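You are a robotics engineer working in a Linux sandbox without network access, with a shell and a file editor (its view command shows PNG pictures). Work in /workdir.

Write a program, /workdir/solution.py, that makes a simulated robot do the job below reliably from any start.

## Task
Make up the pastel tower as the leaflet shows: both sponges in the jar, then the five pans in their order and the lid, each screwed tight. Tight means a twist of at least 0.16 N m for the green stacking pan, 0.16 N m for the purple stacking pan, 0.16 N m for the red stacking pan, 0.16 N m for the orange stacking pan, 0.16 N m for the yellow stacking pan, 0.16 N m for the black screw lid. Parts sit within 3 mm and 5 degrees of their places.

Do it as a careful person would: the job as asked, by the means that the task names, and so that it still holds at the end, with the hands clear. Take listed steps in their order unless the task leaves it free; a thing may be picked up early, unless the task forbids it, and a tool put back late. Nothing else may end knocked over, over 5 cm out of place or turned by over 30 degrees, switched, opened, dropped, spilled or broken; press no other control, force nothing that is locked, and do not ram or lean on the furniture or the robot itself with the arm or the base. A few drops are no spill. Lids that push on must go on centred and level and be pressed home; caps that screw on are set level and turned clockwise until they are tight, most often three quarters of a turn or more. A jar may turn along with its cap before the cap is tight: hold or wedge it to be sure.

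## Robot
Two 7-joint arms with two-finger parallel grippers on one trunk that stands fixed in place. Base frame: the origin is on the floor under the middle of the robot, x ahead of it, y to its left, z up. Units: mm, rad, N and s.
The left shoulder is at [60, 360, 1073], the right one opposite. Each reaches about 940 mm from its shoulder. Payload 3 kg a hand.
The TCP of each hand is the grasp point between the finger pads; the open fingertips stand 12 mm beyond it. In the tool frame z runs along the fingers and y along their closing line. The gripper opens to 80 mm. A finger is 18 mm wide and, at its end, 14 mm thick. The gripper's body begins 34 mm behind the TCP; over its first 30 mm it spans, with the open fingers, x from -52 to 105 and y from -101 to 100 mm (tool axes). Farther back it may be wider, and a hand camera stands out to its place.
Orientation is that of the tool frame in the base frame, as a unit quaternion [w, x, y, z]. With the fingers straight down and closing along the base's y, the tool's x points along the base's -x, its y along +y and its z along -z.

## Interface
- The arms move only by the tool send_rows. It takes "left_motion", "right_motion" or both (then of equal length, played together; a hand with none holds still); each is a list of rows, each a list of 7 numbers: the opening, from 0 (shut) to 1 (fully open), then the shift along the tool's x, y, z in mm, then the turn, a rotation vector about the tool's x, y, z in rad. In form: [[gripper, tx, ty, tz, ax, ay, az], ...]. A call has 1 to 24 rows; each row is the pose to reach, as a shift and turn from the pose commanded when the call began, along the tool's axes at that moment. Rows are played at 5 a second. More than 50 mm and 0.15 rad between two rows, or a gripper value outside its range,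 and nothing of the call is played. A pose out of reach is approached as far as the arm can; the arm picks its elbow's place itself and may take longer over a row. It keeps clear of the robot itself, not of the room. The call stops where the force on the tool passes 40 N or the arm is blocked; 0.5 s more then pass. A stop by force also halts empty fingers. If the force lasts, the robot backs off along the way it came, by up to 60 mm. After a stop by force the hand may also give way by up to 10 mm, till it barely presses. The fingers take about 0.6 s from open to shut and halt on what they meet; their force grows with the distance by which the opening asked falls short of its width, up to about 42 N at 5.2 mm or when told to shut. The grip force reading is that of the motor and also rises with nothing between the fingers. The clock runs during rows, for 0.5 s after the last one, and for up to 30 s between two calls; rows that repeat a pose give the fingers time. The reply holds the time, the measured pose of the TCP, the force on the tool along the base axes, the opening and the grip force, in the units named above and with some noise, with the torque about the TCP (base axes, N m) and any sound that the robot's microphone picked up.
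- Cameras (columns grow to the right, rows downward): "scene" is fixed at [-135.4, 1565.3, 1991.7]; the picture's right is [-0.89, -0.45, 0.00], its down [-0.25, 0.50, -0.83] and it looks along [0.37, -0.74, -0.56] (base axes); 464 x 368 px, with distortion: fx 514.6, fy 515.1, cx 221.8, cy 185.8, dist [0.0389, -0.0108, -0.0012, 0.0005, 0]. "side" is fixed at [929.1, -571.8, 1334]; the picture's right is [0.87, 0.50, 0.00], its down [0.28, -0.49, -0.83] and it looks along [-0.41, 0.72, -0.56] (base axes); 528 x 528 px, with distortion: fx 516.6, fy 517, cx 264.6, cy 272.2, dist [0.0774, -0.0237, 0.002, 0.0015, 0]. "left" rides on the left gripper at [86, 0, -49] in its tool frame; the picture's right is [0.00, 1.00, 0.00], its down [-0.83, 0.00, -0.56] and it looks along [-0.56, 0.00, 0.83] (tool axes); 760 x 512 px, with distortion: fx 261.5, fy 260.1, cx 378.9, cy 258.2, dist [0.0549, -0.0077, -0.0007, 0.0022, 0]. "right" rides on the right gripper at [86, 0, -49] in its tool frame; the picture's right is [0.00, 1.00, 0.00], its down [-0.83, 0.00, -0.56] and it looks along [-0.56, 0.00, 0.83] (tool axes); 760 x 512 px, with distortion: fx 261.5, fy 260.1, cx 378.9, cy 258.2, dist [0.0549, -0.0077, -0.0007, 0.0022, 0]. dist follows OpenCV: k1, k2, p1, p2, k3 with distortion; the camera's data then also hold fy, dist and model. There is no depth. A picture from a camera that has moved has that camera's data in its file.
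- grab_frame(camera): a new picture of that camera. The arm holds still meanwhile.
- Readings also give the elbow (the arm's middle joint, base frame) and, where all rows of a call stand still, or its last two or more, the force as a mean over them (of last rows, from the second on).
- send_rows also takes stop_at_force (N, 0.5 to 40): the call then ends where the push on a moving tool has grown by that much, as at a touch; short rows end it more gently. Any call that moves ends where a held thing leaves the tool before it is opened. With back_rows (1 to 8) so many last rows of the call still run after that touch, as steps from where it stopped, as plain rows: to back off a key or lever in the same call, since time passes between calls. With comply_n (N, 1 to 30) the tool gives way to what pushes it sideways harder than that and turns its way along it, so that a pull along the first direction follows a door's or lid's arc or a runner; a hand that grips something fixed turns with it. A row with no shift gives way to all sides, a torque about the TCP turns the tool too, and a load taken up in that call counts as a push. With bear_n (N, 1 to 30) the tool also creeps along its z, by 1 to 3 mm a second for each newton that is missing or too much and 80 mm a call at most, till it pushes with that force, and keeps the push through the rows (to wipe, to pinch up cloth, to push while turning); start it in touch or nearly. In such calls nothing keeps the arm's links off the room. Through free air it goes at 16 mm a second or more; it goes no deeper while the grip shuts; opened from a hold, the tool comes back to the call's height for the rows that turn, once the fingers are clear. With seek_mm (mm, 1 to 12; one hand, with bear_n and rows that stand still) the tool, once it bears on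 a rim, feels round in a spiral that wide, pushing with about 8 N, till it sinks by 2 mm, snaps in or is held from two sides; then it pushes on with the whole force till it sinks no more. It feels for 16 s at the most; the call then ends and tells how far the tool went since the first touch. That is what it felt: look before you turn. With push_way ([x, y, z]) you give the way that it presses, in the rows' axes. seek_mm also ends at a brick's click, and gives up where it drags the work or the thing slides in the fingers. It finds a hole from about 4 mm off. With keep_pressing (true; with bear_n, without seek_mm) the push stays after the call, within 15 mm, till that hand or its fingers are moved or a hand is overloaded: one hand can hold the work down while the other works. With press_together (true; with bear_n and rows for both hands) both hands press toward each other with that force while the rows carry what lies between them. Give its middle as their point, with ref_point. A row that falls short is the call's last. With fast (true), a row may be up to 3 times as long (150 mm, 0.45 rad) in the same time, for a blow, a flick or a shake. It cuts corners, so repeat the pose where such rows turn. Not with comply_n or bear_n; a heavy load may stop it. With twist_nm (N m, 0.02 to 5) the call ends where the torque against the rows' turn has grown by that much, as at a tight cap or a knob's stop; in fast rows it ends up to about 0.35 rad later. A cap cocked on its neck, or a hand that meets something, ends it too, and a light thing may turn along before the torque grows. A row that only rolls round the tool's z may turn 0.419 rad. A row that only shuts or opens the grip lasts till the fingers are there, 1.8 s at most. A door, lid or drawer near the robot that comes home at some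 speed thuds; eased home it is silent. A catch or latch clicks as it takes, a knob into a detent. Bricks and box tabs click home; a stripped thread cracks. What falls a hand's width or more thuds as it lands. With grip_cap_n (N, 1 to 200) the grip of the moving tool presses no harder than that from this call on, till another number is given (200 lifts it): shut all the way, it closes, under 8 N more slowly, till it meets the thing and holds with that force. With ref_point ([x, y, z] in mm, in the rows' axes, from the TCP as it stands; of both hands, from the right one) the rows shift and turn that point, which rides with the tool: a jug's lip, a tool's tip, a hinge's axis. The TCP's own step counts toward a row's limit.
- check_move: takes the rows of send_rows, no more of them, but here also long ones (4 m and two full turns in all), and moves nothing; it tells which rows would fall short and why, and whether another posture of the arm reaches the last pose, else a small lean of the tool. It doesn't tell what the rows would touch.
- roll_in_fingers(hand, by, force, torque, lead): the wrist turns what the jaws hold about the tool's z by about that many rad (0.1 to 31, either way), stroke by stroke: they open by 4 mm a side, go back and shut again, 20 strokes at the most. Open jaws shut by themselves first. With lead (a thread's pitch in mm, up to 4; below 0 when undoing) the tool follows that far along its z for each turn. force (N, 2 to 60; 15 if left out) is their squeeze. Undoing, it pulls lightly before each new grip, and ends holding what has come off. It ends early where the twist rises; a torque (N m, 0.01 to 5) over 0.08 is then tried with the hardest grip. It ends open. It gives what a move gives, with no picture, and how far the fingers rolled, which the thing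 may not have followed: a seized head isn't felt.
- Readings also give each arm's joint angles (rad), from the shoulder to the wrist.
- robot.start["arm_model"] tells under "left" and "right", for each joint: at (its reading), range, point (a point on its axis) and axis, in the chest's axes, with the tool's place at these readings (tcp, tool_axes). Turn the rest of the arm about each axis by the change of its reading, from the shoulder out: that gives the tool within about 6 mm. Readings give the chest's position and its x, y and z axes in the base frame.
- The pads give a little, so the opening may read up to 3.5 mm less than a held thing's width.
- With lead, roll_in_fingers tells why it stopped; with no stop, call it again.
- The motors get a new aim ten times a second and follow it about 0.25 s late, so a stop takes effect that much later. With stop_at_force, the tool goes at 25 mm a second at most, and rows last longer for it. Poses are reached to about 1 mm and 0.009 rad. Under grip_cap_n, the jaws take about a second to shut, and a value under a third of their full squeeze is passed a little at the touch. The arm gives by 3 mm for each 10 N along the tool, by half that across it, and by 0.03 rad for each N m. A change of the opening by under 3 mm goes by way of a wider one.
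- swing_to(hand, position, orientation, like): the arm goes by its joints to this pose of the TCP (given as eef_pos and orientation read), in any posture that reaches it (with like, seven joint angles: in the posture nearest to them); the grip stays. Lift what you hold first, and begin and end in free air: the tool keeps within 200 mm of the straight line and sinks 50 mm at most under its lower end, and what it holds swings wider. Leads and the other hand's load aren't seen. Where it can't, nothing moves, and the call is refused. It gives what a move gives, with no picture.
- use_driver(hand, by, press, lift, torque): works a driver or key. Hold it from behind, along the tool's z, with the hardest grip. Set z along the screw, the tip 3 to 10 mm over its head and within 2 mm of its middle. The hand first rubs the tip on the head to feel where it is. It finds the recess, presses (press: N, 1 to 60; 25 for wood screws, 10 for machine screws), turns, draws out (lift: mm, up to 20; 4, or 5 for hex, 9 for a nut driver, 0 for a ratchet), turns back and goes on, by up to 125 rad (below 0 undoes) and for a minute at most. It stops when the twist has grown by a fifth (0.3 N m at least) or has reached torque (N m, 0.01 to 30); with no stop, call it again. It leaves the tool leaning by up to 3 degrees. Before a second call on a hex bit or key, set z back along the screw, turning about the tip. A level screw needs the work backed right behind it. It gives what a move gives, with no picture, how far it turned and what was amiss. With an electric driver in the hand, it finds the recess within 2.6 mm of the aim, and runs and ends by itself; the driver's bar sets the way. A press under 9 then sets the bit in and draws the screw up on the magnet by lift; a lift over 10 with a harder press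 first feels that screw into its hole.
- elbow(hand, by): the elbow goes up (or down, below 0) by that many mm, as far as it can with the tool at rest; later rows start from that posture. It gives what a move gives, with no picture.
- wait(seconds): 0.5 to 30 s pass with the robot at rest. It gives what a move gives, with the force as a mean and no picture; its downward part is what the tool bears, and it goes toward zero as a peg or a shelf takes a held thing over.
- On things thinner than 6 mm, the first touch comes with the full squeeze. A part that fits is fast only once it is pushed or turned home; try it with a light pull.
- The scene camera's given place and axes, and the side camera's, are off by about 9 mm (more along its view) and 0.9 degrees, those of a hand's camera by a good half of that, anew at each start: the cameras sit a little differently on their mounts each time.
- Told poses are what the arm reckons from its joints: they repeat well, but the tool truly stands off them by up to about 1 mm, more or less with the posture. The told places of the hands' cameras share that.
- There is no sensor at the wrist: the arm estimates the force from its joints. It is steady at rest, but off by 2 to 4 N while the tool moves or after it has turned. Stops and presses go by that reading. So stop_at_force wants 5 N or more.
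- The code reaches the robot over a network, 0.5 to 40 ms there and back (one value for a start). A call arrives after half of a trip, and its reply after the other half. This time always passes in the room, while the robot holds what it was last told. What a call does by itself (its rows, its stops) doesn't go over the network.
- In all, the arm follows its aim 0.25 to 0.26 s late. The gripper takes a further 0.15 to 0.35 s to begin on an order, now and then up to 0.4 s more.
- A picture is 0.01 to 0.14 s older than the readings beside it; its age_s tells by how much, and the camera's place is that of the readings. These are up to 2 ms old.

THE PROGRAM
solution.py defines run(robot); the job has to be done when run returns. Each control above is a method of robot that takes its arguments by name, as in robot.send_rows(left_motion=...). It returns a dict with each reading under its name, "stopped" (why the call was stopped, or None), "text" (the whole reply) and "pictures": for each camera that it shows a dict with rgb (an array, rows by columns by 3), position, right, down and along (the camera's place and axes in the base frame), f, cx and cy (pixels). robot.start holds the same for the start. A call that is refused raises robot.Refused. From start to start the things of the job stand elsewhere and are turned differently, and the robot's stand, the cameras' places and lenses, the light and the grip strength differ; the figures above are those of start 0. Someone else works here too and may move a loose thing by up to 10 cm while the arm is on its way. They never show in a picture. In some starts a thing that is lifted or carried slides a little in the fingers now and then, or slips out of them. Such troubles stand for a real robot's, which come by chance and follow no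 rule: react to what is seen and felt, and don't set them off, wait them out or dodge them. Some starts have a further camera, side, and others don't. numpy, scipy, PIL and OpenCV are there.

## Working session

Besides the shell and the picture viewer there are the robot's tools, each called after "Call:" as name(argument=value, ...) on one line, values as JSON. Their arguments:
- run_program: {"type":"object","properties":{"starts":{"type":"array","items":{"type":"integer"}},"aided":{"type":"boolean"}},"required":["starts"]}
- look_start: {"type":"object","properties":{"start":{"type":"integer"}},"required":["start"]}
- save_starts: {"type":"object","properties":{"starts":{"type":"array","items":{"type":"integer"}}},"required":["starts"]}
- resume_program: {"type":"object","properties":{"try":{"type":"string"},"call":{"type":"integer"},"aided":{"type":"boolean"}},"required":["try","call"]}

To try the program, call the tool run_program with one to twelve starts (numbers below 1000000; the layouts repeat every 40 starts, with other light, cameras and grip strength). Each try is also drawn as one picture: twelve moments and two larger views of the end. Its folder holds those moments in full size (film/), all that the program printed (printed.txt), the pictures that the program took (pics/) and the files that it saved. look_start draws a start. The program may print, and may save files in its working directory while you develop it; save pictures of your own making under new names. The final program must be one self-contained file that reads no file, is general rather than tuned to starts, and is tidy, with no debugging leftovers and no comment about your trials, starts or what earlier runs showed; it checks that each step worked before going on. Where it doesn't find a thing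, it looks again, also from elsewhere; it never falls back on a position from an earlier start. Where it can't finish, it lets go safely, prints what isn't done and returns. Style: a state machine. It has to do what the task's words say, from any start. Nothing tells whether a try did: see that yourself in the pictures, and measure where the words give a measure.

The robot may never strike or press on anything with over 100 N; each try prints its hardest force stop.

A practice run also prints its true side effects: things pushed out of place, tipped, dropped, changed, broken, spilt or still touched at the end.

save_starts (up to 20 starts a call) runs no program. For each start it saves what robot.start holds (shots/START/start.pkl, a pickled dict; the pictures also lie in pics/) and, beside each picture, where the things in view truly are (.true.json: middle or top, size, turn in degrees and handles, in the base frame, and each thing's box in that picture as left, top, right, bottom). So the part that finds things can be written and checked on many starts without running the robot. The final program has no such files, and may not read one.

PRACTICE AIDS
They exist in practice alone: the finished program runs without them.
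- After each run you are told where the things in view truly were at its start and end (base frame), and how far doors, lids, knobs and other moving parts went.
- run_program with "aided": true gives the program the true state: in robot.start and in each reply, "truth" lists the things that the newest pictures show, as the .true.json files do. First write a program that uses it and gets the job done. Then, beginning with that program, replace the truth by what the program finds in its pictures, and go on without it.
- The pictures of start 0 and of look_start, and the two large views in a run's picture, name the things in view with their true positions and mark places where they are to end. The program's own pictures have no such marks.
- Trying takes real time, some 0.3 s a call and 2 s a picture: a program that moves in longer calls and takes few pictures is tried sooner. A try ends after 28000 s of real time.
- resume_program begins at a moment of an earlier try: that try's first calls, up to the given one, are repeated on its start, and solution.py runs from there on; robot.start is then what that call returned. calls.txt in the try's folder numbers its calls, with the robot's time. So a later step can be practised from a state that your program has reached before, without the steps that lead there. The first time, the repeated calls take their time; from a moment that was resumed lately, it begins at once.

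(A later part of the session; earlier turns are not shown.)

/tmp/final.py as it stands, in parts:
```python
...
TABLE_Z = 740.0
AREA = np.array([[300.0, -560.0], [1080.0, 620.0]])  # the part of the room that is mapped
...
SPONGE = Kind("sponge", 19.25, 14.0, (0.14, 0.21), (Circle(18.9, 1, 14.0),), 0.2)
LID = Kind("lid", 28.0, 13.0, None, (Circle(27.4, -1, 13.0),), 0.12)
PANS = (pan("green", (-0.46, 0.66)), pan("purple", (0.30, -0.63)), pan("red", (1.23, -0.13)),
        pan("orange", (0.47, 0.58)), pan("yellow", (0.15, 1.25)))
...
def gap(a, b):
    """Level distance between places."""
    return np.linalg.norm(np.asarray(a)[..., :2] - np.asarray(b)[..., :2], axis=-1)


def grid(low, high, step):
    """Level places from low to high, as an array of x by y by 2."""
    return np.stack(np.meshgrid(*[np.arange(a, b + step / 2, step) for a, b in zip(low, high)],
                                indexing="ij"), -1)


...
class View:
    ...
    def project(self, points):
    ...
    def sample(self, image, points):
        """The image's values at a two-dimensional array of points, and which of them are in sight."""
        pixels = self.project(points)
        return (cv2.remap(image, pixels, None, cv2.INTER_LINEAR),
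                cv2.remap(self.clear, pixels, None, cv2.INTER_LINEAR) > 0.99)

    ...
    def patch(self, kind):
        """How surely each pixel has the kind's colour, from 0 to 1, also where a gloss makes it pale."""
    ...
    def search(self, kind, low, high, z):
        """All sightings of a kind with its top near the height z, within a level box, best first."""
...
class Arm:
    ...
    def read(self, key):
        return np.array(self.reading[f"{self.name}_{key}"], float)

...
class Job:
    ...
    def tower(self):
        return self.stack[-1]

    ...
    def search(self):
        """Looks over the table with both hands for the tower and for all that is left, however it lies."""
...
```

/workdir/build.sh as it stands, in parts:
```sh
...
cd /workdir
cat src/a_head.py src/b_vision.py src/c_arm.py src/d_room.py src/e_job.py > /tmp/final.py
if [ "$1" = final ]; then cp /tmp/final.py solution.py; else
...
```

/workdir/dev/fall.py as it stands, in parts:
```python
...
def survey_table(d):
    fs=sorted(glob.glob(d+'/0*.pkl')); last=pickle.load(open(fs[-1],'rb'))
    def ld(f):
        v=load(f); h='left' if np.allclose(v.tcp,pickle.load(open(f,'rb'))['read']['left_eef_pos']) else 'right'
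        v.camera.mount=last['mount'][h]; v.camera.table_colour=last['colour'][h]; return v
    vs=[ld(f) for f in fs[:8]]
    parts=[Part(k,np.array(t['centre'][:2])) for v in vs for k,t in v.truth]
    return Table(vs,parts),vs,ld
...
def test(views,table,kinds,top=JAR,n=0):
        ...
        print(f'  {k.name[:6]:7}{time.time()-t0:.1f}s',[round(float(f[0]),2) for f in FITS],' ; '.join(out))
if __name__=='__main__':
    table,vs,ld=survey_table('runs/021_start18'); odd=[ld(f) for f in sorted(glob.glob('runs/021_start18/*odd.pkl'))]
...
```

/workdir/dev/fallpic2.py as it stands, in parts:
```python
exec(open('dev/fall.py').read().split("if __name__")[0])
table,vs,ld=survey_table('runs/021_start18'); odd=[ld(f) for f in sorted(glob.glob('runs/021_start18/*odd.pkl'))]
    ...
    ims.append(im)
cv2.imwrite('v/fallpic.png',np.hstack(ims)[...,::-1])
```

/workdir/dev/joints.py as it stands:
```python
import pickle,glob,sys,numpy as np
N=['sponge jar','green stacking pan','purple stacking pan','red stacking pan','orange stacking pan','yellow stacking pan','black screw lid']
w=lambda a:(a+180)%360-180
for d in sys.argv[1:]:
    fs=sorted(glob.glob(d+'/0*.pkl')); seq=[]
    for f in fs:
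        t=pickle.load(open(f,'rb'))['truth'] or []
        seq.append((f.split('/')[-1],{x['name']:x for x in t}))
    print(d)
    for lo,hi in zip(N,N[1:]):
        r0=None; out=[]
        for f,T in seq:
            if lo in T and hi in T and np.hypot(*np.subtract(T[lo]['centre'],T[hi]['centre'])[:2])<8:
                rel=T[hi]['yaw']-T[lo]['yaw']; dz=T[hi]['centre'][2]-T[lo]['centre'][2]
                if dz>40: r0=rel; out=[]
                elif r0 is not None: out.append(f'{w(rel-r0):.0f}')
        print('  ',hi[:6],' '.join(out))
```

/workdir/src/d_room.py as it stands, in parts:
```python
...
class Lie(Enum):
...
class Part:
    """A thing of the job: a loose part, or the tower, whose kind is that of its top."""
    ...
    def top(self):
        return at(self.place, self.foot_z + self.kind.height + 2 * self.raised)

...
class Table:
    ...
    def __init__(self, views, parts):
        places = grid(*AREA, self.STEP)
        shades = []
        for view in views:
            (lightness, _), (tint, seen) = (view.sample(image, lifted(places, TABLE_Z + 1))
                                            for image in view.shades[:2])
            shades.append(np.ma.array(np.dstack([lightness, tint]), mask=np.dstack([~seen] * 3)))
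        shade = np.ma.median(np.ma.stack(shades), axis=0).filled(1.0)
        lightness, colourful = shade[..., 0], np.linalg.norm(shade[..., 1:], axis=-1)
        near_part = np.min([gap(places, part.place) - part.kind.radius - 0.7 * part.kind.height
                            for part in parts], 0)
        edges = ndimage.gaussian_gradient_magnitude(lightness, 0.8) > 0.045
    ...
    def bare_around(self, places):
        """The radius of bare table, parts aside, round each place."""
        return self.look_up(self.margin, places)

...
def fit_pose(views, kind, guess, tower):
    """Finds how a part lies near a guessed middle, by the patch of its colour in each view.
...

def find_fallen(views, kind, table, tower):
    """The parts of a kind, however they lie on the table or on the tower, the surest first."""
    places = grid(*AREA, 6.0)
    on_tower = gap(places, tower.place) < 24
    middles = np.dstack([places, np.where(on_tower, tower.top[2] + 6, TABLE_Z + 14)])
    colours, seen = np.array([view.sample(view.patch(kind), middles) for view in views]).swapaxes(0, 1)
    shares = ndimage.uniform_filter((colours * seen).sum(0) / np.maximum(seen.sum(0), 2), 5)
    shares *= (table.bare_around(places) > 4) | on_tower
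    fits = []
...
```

Call:
run_program(starts=[1,3,4,15,17,19,20,21], aided=true)

```text
start 1: the program ran to its end; ended at 1023 s after 572 calls; force stops 0; side effects: none; picture: runs/022_start1/film.png
truly, at the start (base frame, mm): sponge jar middle [679.0, -218.0, 757.0], turned 150.0 degrees; round tinting sponge middle [629.0, 7.0, 747.0], turned -113.0 degrees; round tinting sponge middle [773.0, -190.0, 747.0], turned -108.0 degrees; green stacking pan middle [677.0, -81.0, 750.0], turned 2.0 degrees; purple stacking pan middle [727.0, 155.0, 750.0], turned 44.0 degrees; red stacking pan middle [560.0, 183.0, 750.0], turned -142.0 degrees; orange stacking pan middle [762.0, -68.0, 750.0], turned -169.0 degrees; yellow stacking pan middle [758.0, 48.0, 750.0], turned 162.0 degrees; black screw lid middle [576.0, -124.0, 746.0], turned 70.0 degrees; small petal middle [592.0, 400.0, 772.0], turned 0.0 degrees; crepe leaf middle [714.0, 415.0, 770.0], turned 0.0 degrees; small petal middle [592.0, 450.0, 772.0], turned 0.0 degrees
truly, at the end (base frame, mm): sponge jar middle [572.0, 29.0, 757.0], turned 106.0 degrees; round tinting sponge middle [571.0, 28.0, 765.0], turned -81.0 degrees; round tinting sponge middle [572.0, 28.0, 751.0], turned -139.0 degrees; green stacking pan middle [572.0, 29.0, 778.0], turned -176.0 degrees; purple stacking pan middle [572.0, 29.0, 792.0], turned 166.0 degrees; red stacking pan middle [572.0, 29.0, 806.0], turned 145.0 degrees; orange stacking pan middle [572.0, 29.0, 820.0], turned -79.0 degrees; yellow stacking pan middle [572.0, 29.0, 834.0], turned -55.0 degrees; black screw lid middle [572.0, 29.0, 845.0], turned 18.0 degrees; small petal middle [592.0, 450.0, 772.0], turned 0.0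 degrees; small petal middle [592.0, 400.0, 772.0], turned 0.0 degrees; small petal middle [592.0, 500.0, 772.0], turned 0.0 degrees; small petal middle [592.0, 550.0, 772.0], turned 0.0 degrees; petal drying bar middle [578.0, 500.0, 750.0], turned -90.0 degrees; small petal middle [592.0, 600.0, 772.0], turned 0.0 degrees; crepe leaf middle [714.0, 415.0, 770.0], turned 0.0 degrees
Setback in put_down: stopped in row 12 (right hand): the held thing left the tool; the com
Setback in bring: stopped in row 7 (right hand): the held thing left the tool; the command
Setback in bring: DROP
Setback in bring: DROP
The tower is made up.
calls 572 real 1159

start 3: the program ran to its end; ended at 1023 s after 585 calls; force stops 0; side effects: none; picture: runs/022_start3/film.png
truly, at the start (base frame, mm): sponge jar middle [603.0, -162.0, 757.0], turned 0.0 degrees; round tinting sponge middle [710.0, -131.0, 747.0], turned 166.0 degrees; round tinting sponge middle [506.0, -103.0, 747.0], turned -152.0 degrees; green stacking pan middle [757.0, -318.0, 750.0], turned -37.0 degrees; purple stacking pan middle [776.0, 5.0, 750.0], turned 131.0 degrees; red stacking pan middle [531.0, -284.0, 750.0], turned -15.0 degrees; orange stacking pan middle [738.0, 100.0, 750.0], turned -100.0 degrees; yellow stacking pan middle [565.0, 17.0, 750.0], turned 74.0 degrees; black screw lid middle [665.0, -270.0, 746.0], turned 177.0 degrees; small petal middle [542.0, 300.0, 772.0], turned 0.0 degrees; crepe leaf middle [664.0, 315.0, 770.0], turned 0.0 degrees; small petal middle [542.0, 350.0, 772.0], turned 0.0 degrees; small petal middle [542.0, 400.0, 772.0], turned 0.0 degrees; crepe leaf middle [664.0, 385.0, 770.0], turned 0.0 degrees; petal drying bar middle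 [638.0, 350.0, 750.0], turned -90.0 degrees; petal drying bar middle [528.0, 400.0, 750.0], turned -90.0 degrees
truly, at the end (base frame, mm): sponge jar middle [607.0, -143.0, 757.0], turned -10.0 degrees; round tinting sponge middle [605.0, -143.0, 765.0], turned 111.0 degrees; round tinting sponge middle [605.0, -143.0, 751.0], turned -162.0 degrees; green stacking pan middle [607.0, -143.0, 778.0], turned -44.0 degrees; purple stacking pan middle [607.0, -143.0, 792.0], turned -110.0 degrees; red stacking pan middle [607.0, -143.0, 806.0], turned 164.0 degrees; orange stacking pan middle [607.0, -143.0, 820.0], turned 163.0 degrees; yellow stacking pan middle [607.0, -143.0, 834.0], turned 56.0 degrees; black screw lid middle [607.0, -143.0, 845.0], turned 123.0 degrees; small petal middle [542.0, 450.0, 772.0], turned 0.0 degrees; small petal middle [542.0, 400.0, 772.0], turned 0.0 degrees; small petal middle [542.0, 500.0, 772.0], turned 0.0 degrees; small petal middle [542.0, 350.0, 772.0], turned 0.0 degrees; petal drying bar middle [528.0, 400.0, 750.0], turned -90.0 degrees; small petal middle [542.0, 300.0, 772.0], turned 0.0 degrees; crepe leaf middle [664.0, 385.0, 770.0], turned 0.0 degrees
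Setback in bring: DROP
Setback in bring: DROP
Setback in bring: DROP
The tower is made up.
calls 585 real 1172

start 4: the program ran to its end; ended at 1075 s after 680 calls; force stops 0; side effects: none; picture: runs/022_start4/film.png
truly, at the start (base frame, mm): sponge jar middle [704.0, 274.0, 757.0], turned -95.0 degrees; round tinting sponge middle [514.0, -189.0, 747.0], turned 86.0 degrees; round tinting sponge middle [498.0, 5.0, 747.0], turned -29.0 degrees; green stacking pan middle [737.0, -60.0, 750.0], turned -71.0 degrees; purple stacking pan middle [538.0, -86.0, 750.0], turned -66.0 degrees; red stacking pan middle [523.0, -272.0, 750.0], turned 136.0 degrees; orange stacking pan middle [607.0, 10.0, 750.0], turned 10.0 degrees; yellow stacking pan middle [656.0, 103.0, 750.0], turned 25.0 degrees; black screw lid middle [725.0, -164.0, 746.0], turned -6.0 degrees; leaflet middle [912.0, -100.0, 873.0], turned -89.0 degrees; small petal middle [492.0, 350.0, 772.0], turned 0.0 degrees; small petal middle [492.0, 400.0, 772.0], turned 0.0 degrees; crepe leaf middle [614.0, 365.0, 770.0], turned 0.0 degrees; small petal middle [492.0, 450.0, 772.0], turned 0.0 degrees; crepe leaf middle [614.0, 435.0, 770.0], turned 0.0 degrees; petal drying bar middle [588.0, 400.0, 750.0], turned -90.0 degrees
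truly, at the end (base frame, mm): sponge jar middle [558.0, 175.0, 757.0], turned -112.0 degrees; round tinting sponge middle [558.0, 175.0, 765.0], turned 70.0 degrees; round tinting sponge middle [559.0, 175.0, 751.0], turned -45.0 degrees; green stacking pan middle [558.0, 175.0, 778.0], turned 18.0 degrees; purple stacking pan middle [558.0, 175.0, 792.0], turned 53.0 degrees; red stacking pan middle [558.0, 175.0, 806.0], turned -15.0 degrees; orange stacking pan middle [623.0, 324.0, 760.0], turned 8.0 degrees; yellow stacking pan middle [656.0, 103.0, 750.0], turned 25.0 degrees; black screw lid middle [725.0, -164.0, 746.0], turned -6.0 degrees; small petal middle [492.0, 450.0, 772.0], turned 0.0 degrees; small petal middle [492.0, 400.0, 772.0], turned 0.0 degrees; small petal middle [492.0, 500.0, 772.0], turned 0.0 degrees; small petal middle [492.0, 350.0, 772.0], turned 0.0 degrees; small petal middle [492.0, 550.0, 772.0], turned 0.0 degrees; petal drying bar middle [478.0, 450.0, 750.0], turned -90.0 degrees; crepe leaf middle [611.0, 436.0, 771.0], turned -1.0 degrees
Setback in bring: DROP
Setback in bring: DROP
Setback in bring: DROP
Setback in choose: the orange pan is not to be seen
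Setback in choose: the orange pan is not to be seen
Setback in choose: the orange pan is not to be seen
Setback in pick: the orange pan is not where it was
Setback in choose: the orange pan is not to be seen
Setback in choose: the orange pan is not to be seen
Setback in choose: the orange pan is not to be seen
Setback in pick: the orange pan is not where it was
Setback in choose: the orange pan is not to be seen
Setback in choose: the orange pan is not to be seen
Setback in choose: the orange pan is not to be seen
Setback in pick: the orange pan is not where it was
Setback in choose: the orange pan is not to be seen
Not done: orange pan, yellow pan, lid.
calls 680 real 1384

start 15: the program ran to its end; ended at 920 s after 535 calls; force stops 0; side effects: none; picture: runs/022_start15/film.png
truly, at the start (base frame, mm): sponge jar middle [622.0, -68.0, 757.0], turned -129.0 degrees; round tinting sponge middle [580.0, 22.0, 747.0], turned 64.0 degrees; round tinting sponge middle [471.0, 140.0, 747.0], turned 76.0 degrees; green stacking pan middle [470.0, 56.0, 750.0], turned 42.0 degrees; purple stacking pan middle [568.0, 102.0, 750.0], turned -4.0 degrees; red stacking pan middle [505.0, -149.0, 750.0], turned 136.0 degrees; orange stacking pan middle [796.0, 309.0, 750.0], turned -138.0 degrees; yellow stacking pan middle [693.0, 45.0, 750.0], turned 146.0 degrees; black screw lid middle [665.0, 171.0, 746.0], turned 75.0 degrees; small petal middle [492.0, 450.0, 772.0], turned 0.0 degrees; small petal middle [492.0, 500.0, 772.0], turned 0.0 degrees; crepe leaf middle [614.0, 465.0, 770.0], turned 0.0 degrees; small petal middle [492.0, 550.0, 772.0], turned 0.0 degrees; petal drying bar middle [478.0, 550.0, 750.0], turned -90.0 degrees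; petal drying bar middle [588.0, 500.0, 750.0], turned -90.0 degrees; crepe leaf middle [614.0, 535.0, 770.0], turned 0.0 degrees
truly, at the end (base frame, mm): sponge jar middle [649.0, -100.0, 757.0], turned -129.0 degrees; round tinting sponge middle [649.0, -100.0, 751.0], turned 64.0 degrees; round tinting sponge middle [649.0, -100.0, 765.0], turned 76.0 degrees; green stacking pan middle [470.0, 56.0, 750.0], turned 42.0 degrees; purple stacking pan middle [568.0, 102.0, 750.0], turned -4.0 degrees; red stacking pan middle [505.0, -149.0, 750.0], turned 136.0 degrees; orange stacking pan middle [796.0, 309.0, 750.0], turned -138.0 degrees; yellow stacking pan middle [693.0, 45.0, 750.0], turned 146.0 degrees; black screw lid middle [665.0, 171.0, 746.0], turned 75.0 degrees; small petal middle [492.0, 450.0, 772.0], turned 0.0 degrees; small petal middle [492.0, 500.0, 772.0], turned 0.0 degrees; small petal middle [492.0, 550.0, 772.0], turned 0.0 degrees; small petal middle [492.0, 600.0, 772.0], turned 0.0 degrees; petal drying bar middle [478.0, 550.0, 750.0], turned -90.0 degrees; crepe leaf middle [614.0, 465.0, 770.0], turned 0.0 degrees; small petal middle [492.0, 650.0, 772.0], turned 0.0 degrees
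Setback in bring: DROP
Setback in pick: the sponge is not in the hand
Setback in pick: the sponge is not in the hand
Setback in pick: the sponge is not in the hand
Setback in pick: the sponge is not in the hand
Setback in pick: the sponge is not in the hand
Setback in pick: the sponge is not in the hand
Setback in pick: the sponge is not in the hand
Setback in pick: the sponge is not in the hand
Setback in pick: the sponge is not in the hand
Setback in pick: the sponge is not in the hand
Setback in pick: the sponge is not in the hand
Setback in pick: the sponge is not in the hand
Setback in pick: the sponge is not in the hand
Setback in pick: the sponge is not in the hand
Setback in pick: the sponge is not in the hand
Not done: sponge, green pan, purple pan, red pan, orange pan, yellow pan, lid.
calls 535 real 1108

start 17: the program ran to its end; ended at 921 s after 546 calls; force stops 0; side effects: none; picture: runs/022_start17/film.png
truly, at the start (base frame, mm): sponge jar middle [685.0, 287.0, 757.0], turned 171.0 degrees; round tinting sponge middle [599.0, -50.0, 747.0], turned 162.0 degrees; round tinting sponge middle [573.0, 204.0, 747.0], turned -81.0 degrees; green stacking pan middle [734.0, -144.0, 750.0], turned 62.0 degrees; purple stacking pan middle [479.0, 109.0, 750.0], turned 130.0 degrees; red stacking pan middle [559.0, -232.0, 750.0], turned -63.0 degrees; orange stacking pan middle [492.0, 208.0, 750.0], turned -34.0 degrees; yellow stacking pan middle [529.0, 0.0, 750.0], turned 0.0 degrees; black screw lid middle [671.0, 36.0, 746.0], turned 9.0 degrees; small petal middle [492.0, 400.0, 772.0], turned 0.0 degrees; small petal middle [492.0, 450.0, 772.0], turned 0.0 degrees; small petal middle [492.0, 500.0, 772.0], turned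 0.0 degrees; crepe leaf middle [614.0, 415.0, 770.0], turned 0.0 degrees; small petal middle [492.0, 550.0, 772.0], turned 0.0 degrees; petal drying bar middle [478.0, 500.0, 750.0], turned -90.0 degrees; crepe leaf middle [614.0, 485.0, 770.0], turned 0.0 degrees
truly, at the end (base frame, mm): sponge jar middle [634.0, 154.0, 757.0], turned -52.0 degrees; round tinting sponge middle [635.0, 153.0, 751.0], turned -61.0 degrees; round tinting sponge middle [635.0, 154.0, 765.0], turned 60.0 degrees; green stacking pan middle [634.0, 154.0, 778.0], turned -158.0 degrees; purple stacking pan middle [634.0, 154.0, 792.0], turned 26.0 degrees; red stacking pan middle [634.0, 154.0, 806.0], turned 55.0 degrees; orange stacking pan middle [634.0, 154.0, 820.0], turned 128.0 degrees; yellow stacking pan middle [634.0, 154.0, 834.0], turned 11.0 degrees; black screw lid middle [634.0, 154.0, 845.0], turned 134.0 degrees; small petal middle [492.0, 450.0, 772.0], turned 0.0 degrees; small petal middle [492.0, 500.0, 772.0], turned 0.0 degrees; small petal middle [492.0, 400.0, 772.0], turned 0.0 degrees; small petal middle [492.0, 550.0, 772.0], turned 0.0 degrees; petal drying bar middle [478.0, 500.0, 750.0], turned -90.0 degrees; small petal middle [492.0, 600.0, 772.0], turned 0.0 degrees; crepe leaf middle [614.0, 485.0, 770.0], turned 0.0 degrees
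Setback in bring: DROP
Setback in bring: DROP
Setback in turn_over: stopped in row 7 (left hand): the held thing left the tool; the comm
Setback in bring: DROP
The tower is made up.
calls 546 real 1065

start 19: the program ran to its end; ended at 949 s after 554 calls; force stops 0; side effects: none; picture: runs/022_start19/film.png
truly, at the start (base frame, mm): sponge jar middle [805.0, 239.0, 757.0], turned 167.0 degrees; round tinting sponge middle [614.0, 47.0, 747.0], turned 139.0 degrees; round tinting sponge middle [755.0, -15.0, 747.0], turned -107.0 degrees; green stacking pan middle [749.0, -168.0, 750.0], turned -67.0 degrees; purple stacking pan middle [755.0, 89.0, 750.0], turned 0.0 degrees; red stacking pan middle [623.0, -165.0, 750.0], turned 141.0 degrees; orange stacking pan middle [659.0, 176.0, 750.0], turned -27.0 degrees; yellow stacking pan middle [688.0, 2.0, 750.0], turned -178.0 degrees; black screw lid middle [666.0, -273.0, 746.0], turned -65.0 degrees; crepe leaf middle [664.0, 365.0, 770.0], turned 0.0 degrees; small petal middle [542.0, 350.0, 772.0], turned 0.0 degrees; small petal middle [542.0, 400.0, 772.0], turned 0.0 degrees; crepe leaf middle [664.0, 435.0, 770.0], turned 0.0 degrees; small petal middle [542.0, 450.0, 772.0], turned 0.0 degrees; petal drying bar middle [638.0, 400.0, 750.0], turned -90.0 degrees; small petal middle [542.0, 500.0, 772.0], turned 0.0 degrees
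truly, at the end (base frame, mm): sponge jar middle [540.0, -38.0, 757.0], turned -5.0 degrees; round tinting sponge middle [540.0, -38.0, 765.0], turned -33.0 degrees; round tinting sponge middle [540.0, -38.0, 751.0], turned 82.0 degrees; green stacking pan middle [540.0, -38.0, 778.0], turned 125.0 degrees; purple stacking pan middle [540.0, -38.0, 792.0], turned -51.0 degrees; red stacking pan middle [540.0, -38.0, 806.0], turned -86.0 degrees; orange stacking pan middle [540.0, -38.0, 820.0], turned 129.0 degrees; yellow stacking pan middle [540.0, -38.0, 834.0], turned -107.0 degrees; black screw lid middle [540.0, -39.0, 845.0], turned -117.0 degrees; small petal middle [542.0, 450.0, 772.0], turned 0.0 degrees; small petal middle [542.0, 500.0, 772.0], turned 0.0 degrees; small petal middle [542.0, 400.0, 772.0], turned 0.0 degrees; small petal middle [542.0, 550.0, 772.0], turned 0.0 degrees; small petal middle [542.0, 350.0, 772.0], turned 0.0 degrees; petal drying bar middle [528.0, 450.0, 750.0], turned -90.0 degrees; crepe leaf middle [664.0, 435.0, 770.0], turned 0.0 degrees
Setback in bring: DROP
Setback in bring: DROP
Setback in bring: DROP
The tower is made up.
calls 554 real 1093

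start 20: the program ran to its end; ended at 909 s after 509 calls; force stops 0; side effects: none; picture: runs/022_start20/film.png
truly, at the start (base frame, mm): sponge jar middle [849.0, -322.0, 757.0], turned -17.0 degrees; round tinting sponge middle [801.0, -100.0, 747.0], turned 40.0 degrees; round tinting sponge middle [722.0, -271.0, 747.0], turned 36.0 degrees; green stacking pan middle [817.0, -224.0, 750.0], turned 59.0 degrees; purple stacking pan middle [672.0, 11.0, 750.0], turned 117.0 degrees; red stacking pan middle [776.0, 31.0, 750.0], turned -56.0 degrees; orange stacking pan middle [647.0, 108.0, 750.0], turned 67.0 degrees; yellow stacking pan middle [784.0, 163.0, 750.0], turned -41.0 degrees; black screw lid middle [626.0, -257.0, 746.0], turned 16.0 degrees; small petal middle [642.0, 300.0, 772.0], turned 0.0 degrees; small petal middle [642.0, 350.0, 772.0], turned 0.0 degrees; crepe leaf middle [764.0, 315.0, 770.0], turned 0.0 degrees; small petal middle [642.0, 400.0, 772.0], turned 0.0 degrees; petal drying bar middle [738.0, 350.0, 750.0], turned -90.0 degrees; crepe leaf middle [764.0, 385.0, 770.0], turned 0.0 degrees; petal drying bar middle [628.0, 400.0, 750.0], turned -90.0 degrees
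truly, at the end (base frame, mm): sponge jar middle [667.0, -98.0, 757.0], turned -22.0 degrees; round tinting sponge middle [667.0, -96.0, 763.0], turned 18.0 degrees; round tinting sponge middle [777.0, -313.0, 747.0], turned 40.0 degrees; green stacking pan middle [817.0, -224.0, 750.0], turned 59.0 degrees; purple stacking pan middle [672.0, 11.0, 750.0], turned 117.0 degrees; red stacking pan middle [776.0, 31.0, 750.0], turned -56.0 degrees; orange stacking pan middle [647.0, 108.0, 750.0], turned 67.0 degrees; yellow stacking pan middle [784.0, 163.0, 750.0], turned -41.0 degrees; black screw lid middle [626.0, -257.0, 746.0], turned 16.0 degrees; small petal middle [642.0, 450.0, 772.0], turned 0.0 degrees; small petal middle [642.0, 400.0, 772.0], turned 0.0 degrees; small petal middle [642.0, 500.0, 772.0], turned 0.0 degrees; small petal middle [642.0, 350.0, 772.0], turned 0.0 degrees; petal drying bar middle [628.0, 400.0, 750.0], turned -90.0 degrees; small petal middle [642.0, 300.0, 772.0], turned 0.0 degrees; crepe leaf middle [764.0, 385.0, 770.0], turned 0.0 degrees
Setback in bring: DROP
Setback in pick: the sponge is not in the hand
Setback in pick: the sponge is not in the hand
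Setback in pick: the sponge is not in the hand
Setback in pick: the sponge is not in the hand
Setback in pick: the sponge is not in the hand
Setback in pick: the sponge is not in the hand
Setback in pick: the sponge is not in the hand
Setback in pick: the sponge is not in the hand
Setback in pick: the sponge is not in the hand
Setback in pick: the sponge is not in the hand
Setback in pick: the sponge is not in the hand
Setback in pick: the sponge is not in the hand
Setback in pick: the sponge is not in the hand
Setback in pick: the sponge is not in the hand
Setback in pick: the sponge is not in the hand
Not done: sponge, sponge, green pan, purple pan, red pan, orange pan, yellow pan, lid.
calls 509 real 1103

start 21: the program ran to its end; ended at 1060 s after 620 calls; force stops 0; side effects: none; picture: runs/022_start21/film.png
truly, at the start (base frame, mm): sponge jar middle [780.0, -122.0, 757.0], turned -169.0 degrees; round tinting sponge middle [554.0, -189.0, 747.0], turned 19.0 degrees; round tinting sponge middle [544.0, 15.0, 747.0], turned -105.0 degrees; green stacking pan middle [608.0, -322.0, 750.0], turned -127.0 degrees; purple stacking pan middle [615.0, -97.0, 750.0], turned -21.0 degrees; red stacking pan middle [667.0, -200.0, 750.0], turned -121.0 degrees; orange stacking pan middle [783.0, -29.0, 750.0], turned 20.0 degrees; yellow stacking pan middle [685.0, 209.0, 750.0], turned 137.0 degrees; black screw lid middle [754.0, -224.0, 746.0], turned 12.0 degrees; small petal middle [542.0, 300.0, 772.0], turned 0.0 degrees; crepe leaf middle [664.0, 315.0, 770.0], turned 0.0 degrees; small petal middle [542.0, 350.0, 772.0], turned 0.0 degrees; small petal middle [542.0, 400.0, 772.0], turned 0.0 degrees; petal drying bar middle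 [638.0, 350.0, 750.0], turned -90.0 degrees; crepe leaf middle [664.0, 385.0, 770.0], turned 0.0 degrees; petal drying bar middle [528.0, 400.0, 750.0], turned -90.0 degrees
truly, at the end (base frame, mm): sponge jar middle [646.0, 56.0, 757.0], turned 138.0 degrees; round tinting sponge middle [646.0, 56.0, 751.0], turned -28.0 degrees; round tinting sponge middle [646.0, 57.0, 765.0], turned -157.0 degrees; green stacking pan middle [646.0, 56.0, 778.0], turned -179.0 degrees; purple stacking pan middle [646.0, 56.0, 792.0], turned 46.0 degrees; red stacking pan middle [646.0, 56.0, 806.0], turned 173.0 degrees; orange stacking pan middle [646.0, 56.0, 820.0], turned -143.0 degrees; yellow stacking pan middle [646.0, 56.0, 834.0], turned 133.0 degrees; black screw lid middle [646.0, 56.0, 845.0], turned 20.0 degrees; small petal middle [542.0, 450.0, 772.0], turned 0.0 degrees; small petal middle [542.0, 500.0, 772.0], turned 0.0 degrees; small petal middle [542.0, 400.0, 772.0], turned 0.0 degrees; small petal middle [542.0, 350.0, 772.0], turned 0.0 degrees; petal drying bar middle [528.0, 400.0, 750.0], turned -90.0 degrees; small petal middle [542.0, 300.0, 772.0], turned 0.0 degrees; crepe leaf middle [664.0, 385.0, 770.0], turned 0.0 degrees
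Setback in put_down: stopped in row 10 (right hand): the held thing left the tool; the com
Setback in bring: DROP
Setback in bring: DROP
Setback in bring: DROP
Setback in put_down: stopped in row 10 (right hand): the held thing left the tool; the com
The tower is made up.
calls 620 real 1288
```

```bash
cd /workdir; for s in 1 3 17 19 21; do echo "#### $s"; grep -E "^DROP|^FOUND|SETBACK|== (feel_face|lift_off|turn_over|lower_tower)" runs/022_start$s/log.txt | grep -v "SETBACK DROP" | cut -c1-200; done; for s in 4 15 20; do echo "#### $s"; grep -E "^DROP|^FOUND|SETBACK|== (feel_face|lift_off|turn_over|lower_tower)" runs/022_start$s/log.txt | grep -v "SETBACK DROP" | cut -c1-230 | head -16; done; python dev/joints.py runs/022_start{1,3,17,19,21} | awk '{if(NF>1) printf "%s:%s ",$1,$NF; else printf "\n%s ",$1}'
```

```text
#### 1
!! SETBACK stopped in row 12 (right hand): the held thing left the tool; the commanded pose is now the measured one
FOUND [] 8 8 TRUE [('jar', [641.0, -123.0, 757.0], 0)]
FOUND [('sponge', [628.0, 7.0], 'FLAT', 0.0, 0), ('sponge', [774.0, -188.0], 'FLAT', 0.0, 0)] 8 8 TRUE [('sponge', [629.0, 7.0, 747.0], 0), ('sponge', [775.0, -189.0, 747.0], 0)]
== feel_face done=0 rt=268 
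== feel_face done=0 rt=278 
DROP sponge [30.3 15.4] 52
FOUND [('sponge', [647.0, 69.0], 'FLAT', 0.0, 0)] 7 7 TRUE [('sponge', [648.0, 69.0, 747.0], 180), ('sponge', [570.0, 37.0, 751.0], 0)]
== feel_face done=1 rt=376 
DROP green pan [ -0.8 -20. ] 52
FOUND [('green pan', [554.0, -77.0], 'FLAT', 0.0, 0)] 6 6 TRUE [('green pan', [555.0, -78.0, 750.0], 180)]
== feel_face done=2 rt=498 
== turn_over done=2 rt=522 
== feel_face done=2 rt=584 
#### 3
DROP sponge [20.7 18.9] 52
FOUND [('sponge', [643.0, -82.0], 'FLAT', 0.0, 0)] 7 7 TRUE [('sponge', [643.0, -82.0, 747.0], 180), ('sponge', [601.0, -132.0, 751.0], 0)]
== feel_face done=1 rt=261 
DROP orange pan [10.5  5.7] 52
FOUND [('orange pan', [740.0, -65.0], 'FLAT', 0.0, 0)] 3 3 TRUE [('orange pan', [739.0, -65.0, 750.0], 180)]
== feel_face done=5 rt=708 
== turn_over done=5 rt=727 
== feel_face done=5 rt=774 
DROP yellow pan [ -4.4 -11.2] 52
FOUND [('yellow pan', [565.0, -303.0], 'FLAT', 0.0, 0)] 2 2 TRUE [('yellow pan', [564.0, -303.0, 750.0], 180)]
== feel_face done=6 rt=900 
== turn_over done=6 rt=916 
== feel_face done=6 rt=953 
#### 17
DROP sponge [-34.   -1.2] 25
FOUND [('sponge', [560.0, 151.0], 'FLAT', 0.0, 0)] 7 7 TRUE [('sponge', [632.0, 160.0, 751.0], 0), ('sponge', [560.0, 152.0, 747.0], 180)]
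== feel_face done=1 rt=241 
DROP red pan [-19.5   4.4] 25
FOUND [('red pan', [542.0, 181.0], 'FLAT', 0.0, 0)] 4 4 TRUE [('red pan', [542.0, 181.0, 750.0], 180)]
== feel_face done=4 rt=535 
== turn_over done=4 rt=558 
!! SETBACK stopped in row 7 (left hand): the held thing left the tool; the commanded pose is now the measured one
FOUND [('red pan', [530.0, -98.0], 'FLAT', 0.0, 0)] 4 4 TRUE [('red pan', [530.0, -97.0, 750.0], 0)]
== feel_face done=4 rt=622 
DROP orange pan [-5.8 10.5] 52
FOUND [('orange pan', [531.0, 327.0], 'FLAT', 0.0, 0)] 3 3 TRUE [('orange pan', [532.0, 327.0, 750.0], 0)]
== feel_face done=5 rt=780 
#### 19
DROP purple pan [-4.9  3.5] 25
FOUND [('purple pan', [532.0, -23.0], 'ASKEW', 1.5, 15)] 5 5 TRUE [('purple pan', [534.0, -23.0, 794.0], 14)]
== lift_off done=3 rt=375 
FOUND [('purple pan', [584.0, 115.0], 'FLAT', 0.0, 0)] 5 5 TRUE [('purple pan', [584.0, 116.0, 750.0], 0)]
== feel_face done=3 rt=428 
DROP orange pan [-22.6 -25.4] 25
FOUND [('orange pan', [473.0, -121.0], 'FLAT', 0.0, 0)] 3 3 TRUE [('orange pan', [474.0, -121.0, 750.0], 180)]
== feel_face done=5 rt=699 
== turn_over done=5 rt=719 
== feel_face done=5 rt=767 
DROP yellow pan [-0.4 -0.9] 52
FOUND [('yellow pan', [542.0, -35.0], 'ASKEW', 1.9, 1)] 2 2 TRUE [('yellow pan', [542.0, -35.0, 837.0], 0)]
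== lift_off done=6 rt=901 
== lower_tower done=6 rt=904 
#### 21
!! SETBACK stopped in row 10 (right hand): the held thing left the tool; the commanded pose is now the measured one
FOUND [('orange pan', [770.0, -20.0], 'FLAT', 0.0, 0)] 8 8 TRUE [('orange pan', [772.0, -19.0, 750.0], 0)]
== feel_face done=0 rt=207 
DROP purple pan [-1.  -0.2] 25
FOUND [('purple pan', [642.0, 59.0], 'ASKEW', -0.8, 4)] 5 5 TRUE [('purple pan', [641.0, 58.0, 794.0], 0)]
== lift_off done=3 rt=485 
== lower_tower done=3 rt=489 
DROP orange pan [11.3 -4.1] 25
FOUND [('orange pan', [758.0, 26.0], 'FLAT', 0.0, 0)] 3 3 TRUE [('orange pan', [759.0, 26.0, 750.0], 180)]
== feel_face done=5 rt=774 
== turn_over done=5 rt=793 
== feel_face done=5 rt=835 
DROP yellow pan [-10.3   6.1] 52
FOUND [('yellow pan', [560.0, 119.0], 'FLAT', 0.0, 0)] 2 2 TRUE [('yellow pan', [561.0, 120.0, 750.0], 180)]
== feel_face done=6 rt=961 
== turn_over done=6 rt=977 
!! SETBACK stopped in row 10 (right hand): the held thing left the tool; the commanded pose is now the measured one
FOUND [('yellow pan', [554.0, -97.0], 'FLAT', 0.0, 0)] 2 2 TRUE [('yellow pan', [555.0, -97.0, 750.0], 0)]
== feel_face done=6 rt=1048 
#### 4
DROP sponge [19.9 -1.5] 52
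FOUND [('sponge', [579.0, 179.0], 'ASKEW', 2.2, 9), ('sponge', [514.0, -189.0], 'FLAT', 0.0, 0)] 8 8 TRUE [('sponge', [514.0, -189.0, 747.0], 0), ('sponge', [580.0, 179.0, 780.0], 0)]
== lift_off done=0 rt=252 
FOUND [('sponge', [721.0, 174.0], 'FLAT', 0.0, 0), ('sponge', [514.0, -189.0], 'FLAT', 0.0, 0)] 8 8 TRUE [('sponge', [514.0, -189.0, 747.0], 0), ('sponge', [722.0, 175.0, 747.0], 0)]
== feel_face done=0 rt=301 
== feel_face done=0 rt=315 
DROP red pan [10.4 17.1] 52
FOUND [('red pan', [619.0, 296.0], 'FLAT', 0.0, 0)] 4 4 TRUE [('red pan', [619.0, 296.0, 750.0], 180)]
== feel_face done=4 rt=691 
== turn_over done=4 rt=737 
== feel_face done=4 rt=786 
DROP orange pan [12.  31.8] 52
FOUND [] 2 3 TRUE [('orange pan', [624.0, 324.0, 760.0], 25)]
!! SETBACK the orange pan is not to be seen
FOUND [] 2 3 TRUE [('orange pan', [624.0, 324.0, 760.0], 25)]
!! SETBACK the orange pan is not to be seen
#### 15
DROP sponge [ 0.8 -0.6] 52
FOUND [('sponge', [649.0, -101.0], 'ASKEW', -7.0, 22)] 7 7 TRUE [('sponge', [649.0, -100.0, 751.0], 0), ('sponge', [649.0, -100.0, 765.0], 0)]
!! SETBACK the sponge is not in the hand
FOUND [('sponge', [650.0, -100.0], 'ASKEW', -6.3, 23)] 7 7 TRUE [('sponge', [649.0, -100.0, 751.0], 0), ('sponge', [649.0, -100.0, 765.0], 0)]
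!! SETBACK the sponge is not in the hand
FOUND [('sponge', [649.0, -99.0], 'ASKEW', -6.1, 22)] 7 7 TRUE [('sponge', [649.0, -100.0, 751.0], 0), ('sponge', [649.0, -100.0, 765.0], 0)]
!! SETBACK the sponge is not in the hand
FOUND [('sponge', [649.0, -100.0], 'ASKEW', -5.8, 23)] 7 7 TRUE [('sponge', [649.0, -100.0, 751.0], 0), ('sponge', [649.0, -100.0, 765.0], 0)]
!! SETBACK the sponge is not in the hand
FOUND [('sponge', [649.0, -100.0], 'ASKEW', -6.8, 23)] 7 7 TRUE [('sponge', [649.0, -100.0, 751.0], 0), ('sponge', [649.0, -100.0, 765.0], 0)]
!! SETBACK the sponge is not in the hand
FOUND [('sponge', [649.0, -100.0], 'ASKEW', -6.8, 22)] 7 7 TRUE [('sponge', [649.0, -100.0, 751.0], 0), ('sponge', [649.0, -100.0, 765.0], 0)]
!! SETBACK the sponge is not in the hand
FOUND [('sponge', [649.0, -100.0], 'ASKEW', -6.1, 21)] 7 7 TRUE [('sponge', [649.0, -100.0, 751.0], 0), ('sponge', [649.0, -100.0, 765.0], 0)]
!! SETBACK the sponge is not in the hand
FOUND [('sponge', [649.0, -100.0], 'ASKEW', -6.6, 22)] 7 7 TRUE [('sponge', [649.0, -100.0, 751.0], 0), ('sponge', [649.0, -100.0, 765.0], 0)]
#### 20
DROP sponge [-3.6  4.8] 52
FOUND [('sponge', [778.0, -313.0], 'FLAT', 0.0, 0), ('sponge', [631.0, -121.0], 'ASKEW', -4.2, 22)] 8 8 TRUE [('sponge', [634.0, -122.0, 764.0], 106), ('sponge', [777.0, -313.0, 747.0], 0)]
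!! SETBACK the sponge is not in the hand
FOUND [('sponge', [778.0, -313.0], 'FLAT', 0.0, 0), ('sponge', [631.0, -119.0], 'ASKEW', -4.6, 31)] 8 8 TRUE [('sponge', [630.0, -118.0, 764.0], 90), ('sponge', [777.0, -313.0, 747.0], 0)]
!! SETBACK the sponge is not in the hand
FOUND [('sponge', [778.0, -314.0], 'FLAT', 0.0, 0), ('sponge', [633.0, -118.0], 'ASKEW', -5.2, 31)] 8 8 TRUE [('sponge', [632.0, -117.0, 764.0], 90), ('sponge', [777.0, -313.0, 747.0], 0)]
!! SETBACK the sponge is not in the hand
FOUND [('sponge', [778.0, -314.0], 'FLAT', 0.0, 0), ('sponge', [633.0, -118.0], 'ASKEW', -5.6, 33)] 8 8 TRUE [('sponge', [633.0, -116.0, 764.0], 90), ('sponge', [777.0, -313.0, 747.0], 0)]
!! SETBACK the sponge is not in the hand
FOUND [('sponge', [778.0, -314.0], 'FLAT', 0.0, 0), ('sponge', [636.0, -114.0], 'ASKEW', -5.8, 37)] 8 8 TRUE [('sponge', [636.0, -113.0, 763.0], 90), ('sponge', [777.0, -313.0, 747.0], 0)]
!! SETBACK the sponge is not in the hand
FOUND [('sponge', [777.0, -313.0], 'FLAT', 0.0, 0), ('sponge', [638.0, -111.0], 'ASKEW', -5.0, 32)] 8 8 TRUE [('sponge', [638.0, -111.0, 763.0], 90), ('sponge', [777.0, -313.0, 747.0], 0)]
!! SETBACK the sponge is not in the hand
FOUND [('sponge', [778.0, -313.0], 'FLAT', 0.0, 0), ('sponge', [641.0, -110.0], 'ASKEW', -5.0, 29)] 8 8 TRUE [('sponge', [641.0, -109.0, 763.0], 90), ('sponge', [777.0, -313.0, 747.0], 0)]
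!! SETBACK the sponge is not in the hand
FOUND [('sponge', [779.0, -314.0], 'FLAT', 0.0, 0), ('sponge', [644.0, -110.0], 'ASKEW', -5.5, 30)] 8 8 TRUE [('sponge', [643.0, -108.0, 763.0], 90), ('sponge', [777.0, -313.0, 747.0], 0)]

runs/022_start1 green:0 purple:0 red:1 orange:-1 yellow:1 black:6 
runs/022_start3 green:3 purple:3 red:6 orange:5 yellow:6 black:6 
runs/022_start17 green:1 purple:0 red:0 orange:0 yellow:0 black:1 
runs/022_start19 green:3 purple:4 red:3 orange:4 
yellow black:4 
runs/022_start21 green:1 
purple red:2 orange:5 yellow:6 black:5 
```

```bash
cd /workdir; cat > dev/sub.py <<'E'
def sub(p,pairs):
    s=open(p).read()
    for a,b in pairs:
        if isinstance(a,tuple):
            i=s.index(a[0]); j=s.index(a[1],i) if a[1] else len(s); s=s[:i]+b+s[j:]
        else:
            assert s.count(a)==1,(s.count(a),a); s=s.replace(a,b)
    open(p,'w').write(s)
E
python - <<'E'
exec(open('dev/sub.py').read())
sub('src/d_room.py',[(('def find_fallen',None),'''def colour_shares(views, kind, points):
    """For a grid of points, the share of the views that show a kind's colour round each."""
    colours, seen = np.array([view.sample(view.patch(kind), points) for view in views]).swapaxes(0, 1)
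    return ndimage.uniform_filter((colours * seen).sum(0) / np.maximum(seen.sum(0), 2), 5)


def find_fallen(views, kind, table, tower):
    """The parts of a kind, however they lie on the table or on the tower, the surest first.

    Colours that other things had from the outset do not count, nor does a sponge that is in the jar.
    """
    places = grid(*AREA, 6.0)
    on_tower = gap(places, tower.place) < 24
    middles = np.dstack([places, np.where(on_tower, tower.top[2] + 6, TABLE_Z + 14)])
    from_outset = ndimage.maximum_filter(colour_shares(table.views, kind, middles), 3)
    shares = colour_shares(views, kind, middles) - from_outset * (table.bare_around(places) < 4)
    fits = []
    for _ in range(4):
        peak = np.unravel_index(np.argmax(shares), shares.shape)
        if shares[peak] < 0.2:
            break
        shares[(gap(places, places[peak]) < 40) & (on_tower == on_tower[peak])] = 0
        fits.append(fit_pose(views, kind, middles[peak], tower))
    parts = []
    for overlap, middle, axis in sorted(fits, key=lambda fit: -fit[0]):
        aside = gap(middle, tower.place)
        perched = (9 if kind is SPONGE else 0) <= aside < 29 and middle[2] > tower.top[2] - 3
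        on_table = aside > 25 and TABLE_Z - 5 < middle[2] < TABLE_Z + 55
        if overlap > 0.6 and (perched or on_table) and all(gap(middle, part.place) > 25 for part in parts):
            foot_z = tower.top[2] - 2 if perched else TABLE_Z
            raised = middle[2] - foot_z - kind.height / 2
            if perched or raised > (4 if abs(axis[2]) < 0.97 else 8):
                parts.append(Part(kind, middle[:2], foot_z, Lie.ASKEW, tuple(axis), raised))
            else:
                parts.append(Part(kind, middle[:2], lie=Lie.FLAT))
    return parts


'''),
('''        places = grid(*AREA, self.STEP)
        shades = []
''','''        self.views = views
        places = grid(*AREA, self.STEP)
        shades = []
''')])
E
cat > dev/fall2.py <<'E'
exec(open('dev/fall.py').read().split("if __name__")[0])
table,vs,ld=survey_table('runs/022_start4'); fs=sorted(glob.glob('runs/022_start4/*search.pkl'))
for k in (0,8,16):
    odd=[ld(f) for f in fs[len(fs)-8-k:len(fs)-k]]; test(odd,table,[PANS[3],PANS[4],LID],PANS[2],3)
t=[t for v in odd for kk,t in v.truth if kk is PANS[3]][0]; a=[];b=[]
for v in odd:
    c=np.clip(v.project(np.array(t['centre'],float)),40,[760-40,512-40]).astype(int); sl=np.s_[c[1]-40:c[1]+40,c[0]-40:c[0]+40]
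    a.append(v.picture['rgb'][sl]); b.append(np.dstack([np.uint8(v.patch(PANS[3])[sl]*255)]*3))
cv2.imwrite('v/fallpic.png',cv2.resize(np.vstack([np.hstack(a),np.hstack(b)]),None,fx=2.2,fy=2.2,interpolation=cv2.INTER_NEAREST)[...,::-1])
E
python dev/fall2.py; python dev/fall.py | head -8; grep -B12 -m1 "orange pan is not where" runs/022_start4/log.txt | cut -c1-200
```

```text
  orange 0.9s [0.8] ASKEW ov0.80 err[-0.9 -0.2  3.6] tilt154/24
  yellow 0.6s [0.86, 0.74] FLAT ov0.86 err[-1.   0.1  3.1] tilt179/0 ; FLAT ov0.74 err[-52.2 424.1  -4.8] tilt137/0
  lid    0.8s [0.82, 0.81, 0.25, 0.78] FLAT ov0.82 err[-0.4  0.4 -0. ] tilt176/0
  orange 0.9s [0.79] ASKEW ov0.79 err[-0.2 -0.2  3.7] tilt154/24
  yellow 0.6s [0.86, 0.74] FLAT ov0.86 err[-1.5  0.   3.4] tilt179/0 ; FLAT ov0.74 err[-52.1 423.2  -3.7] tilt140/0
  lid    0.6s [0.82, 0.82, 0.2] FLAT ov0.82 err[-0.8  0.2 -0.5] tilt176/0
  orange 0.9s [0.79] ASKEW ov0.79 err[-0.3 -0.2  3.8] tilt154/24
  yellow 0.7s [0.86, 0.74] FLAT ov0.86 err[-1.2 -0.1  3.1] tilt179/0 ; FLAT ov0.74 err[-52.5 421.    0.6] tilt138/0
  lid    0.6s [0.81, 0.8, 0.22] FLAT ov0.81 err[-0.5  0.2 -0.4] tilt5/0
odd 8
  sponge 1.2s [0.93, 0.94, 0.42, 0.38] FLAT ov0.94 err[ 0.6 -0.3  1. ] tilt4/0 ; FLAT ov0.93 err[0.  0.6 0.5] tilt5/0
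  green  1.2s [0.83, 0.75, 0.7, 0.86] FLAT ov0.86 err[ 1.  -2.6  0.3] tilt178/0 ; ASKEW ov0.75 err[-52.  567.9  32.3] tilt164/0 ; ASKEW ov0.70 err[-50.8 646.7  17.4] tilt137/0
  purple 0.5s [0.86] FLAT ov0.86 err[0.2 0.  1.1] tilt178/180
  red pa 0.5s [0.88] FLAT ov0.88 err[-0.   0.5  0.6] tilt178/180
  orange 0.4s [0.78] FLAT ov0.78 err[ 0.4 -0.4  0.6] tilt178/180
  yellow 1.0s [0.86, 0.87, 0.8] ASKEW ov0.87 err[-1.4 -2.4  0.4] tilt132/50 ; FLAT ov0.80 err[-39.7 600.9 -17.9] tilt138/50
  lid    0.8s [0.87, 0.87, 0.16, 0.23] FLAT ov0.87 err[ 1.   0.3 -1.1] tilt178/180
  483 l t802.8 n11 [ 540.5   19.8 1061.3] y-29 F[ 0.1  1.5 -0.7] Tz0.0 w80.0 g0.1 q[0.5 0.3 0.1 0.1]  
  484 look 
  485 l t805.3 n10 [ 500.2  329.5 1040.8] y-12 F[-1.3  0.6 -0.7] Tz-0.09 w80.0 g0.1 q[ 0.2 -0.1 -0.1 -0.1]  
  486 look 
FOUND [] 3 3 TRUE [('orange pan', [624.0, 324.0, 760.0], 25)]
== calibrate done=5 rt=1026 
== choose done=5 rt=1026 
== pick done=5 rt=1026 left orange pan [628.8 324.5] yaw-35 tilt0.0 room-19.0
  487 l t811.3 n0 [628.7 324.3 929.6] y-35 F[0.1 0.8 0. ] Tz-0.08 w80.0 g0.0 q[ 0.2  0.3 -0.1 -0.6]  
  488 l t812.8 n5 [630.  324.3 804.2] y-35 F[-0.3  1.   1.1] Tz-0.02 w80.0 g0.1 q[ 0.1  0.5 -0.1 -0.6]  
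  489 look ora [624.0, 324.0, 760.0] y6 t24
     fit orange pan 620.90 318.18 759.7 swell -0.79 sup 0.47
!! SETBACK the orange pan is not where it was
```

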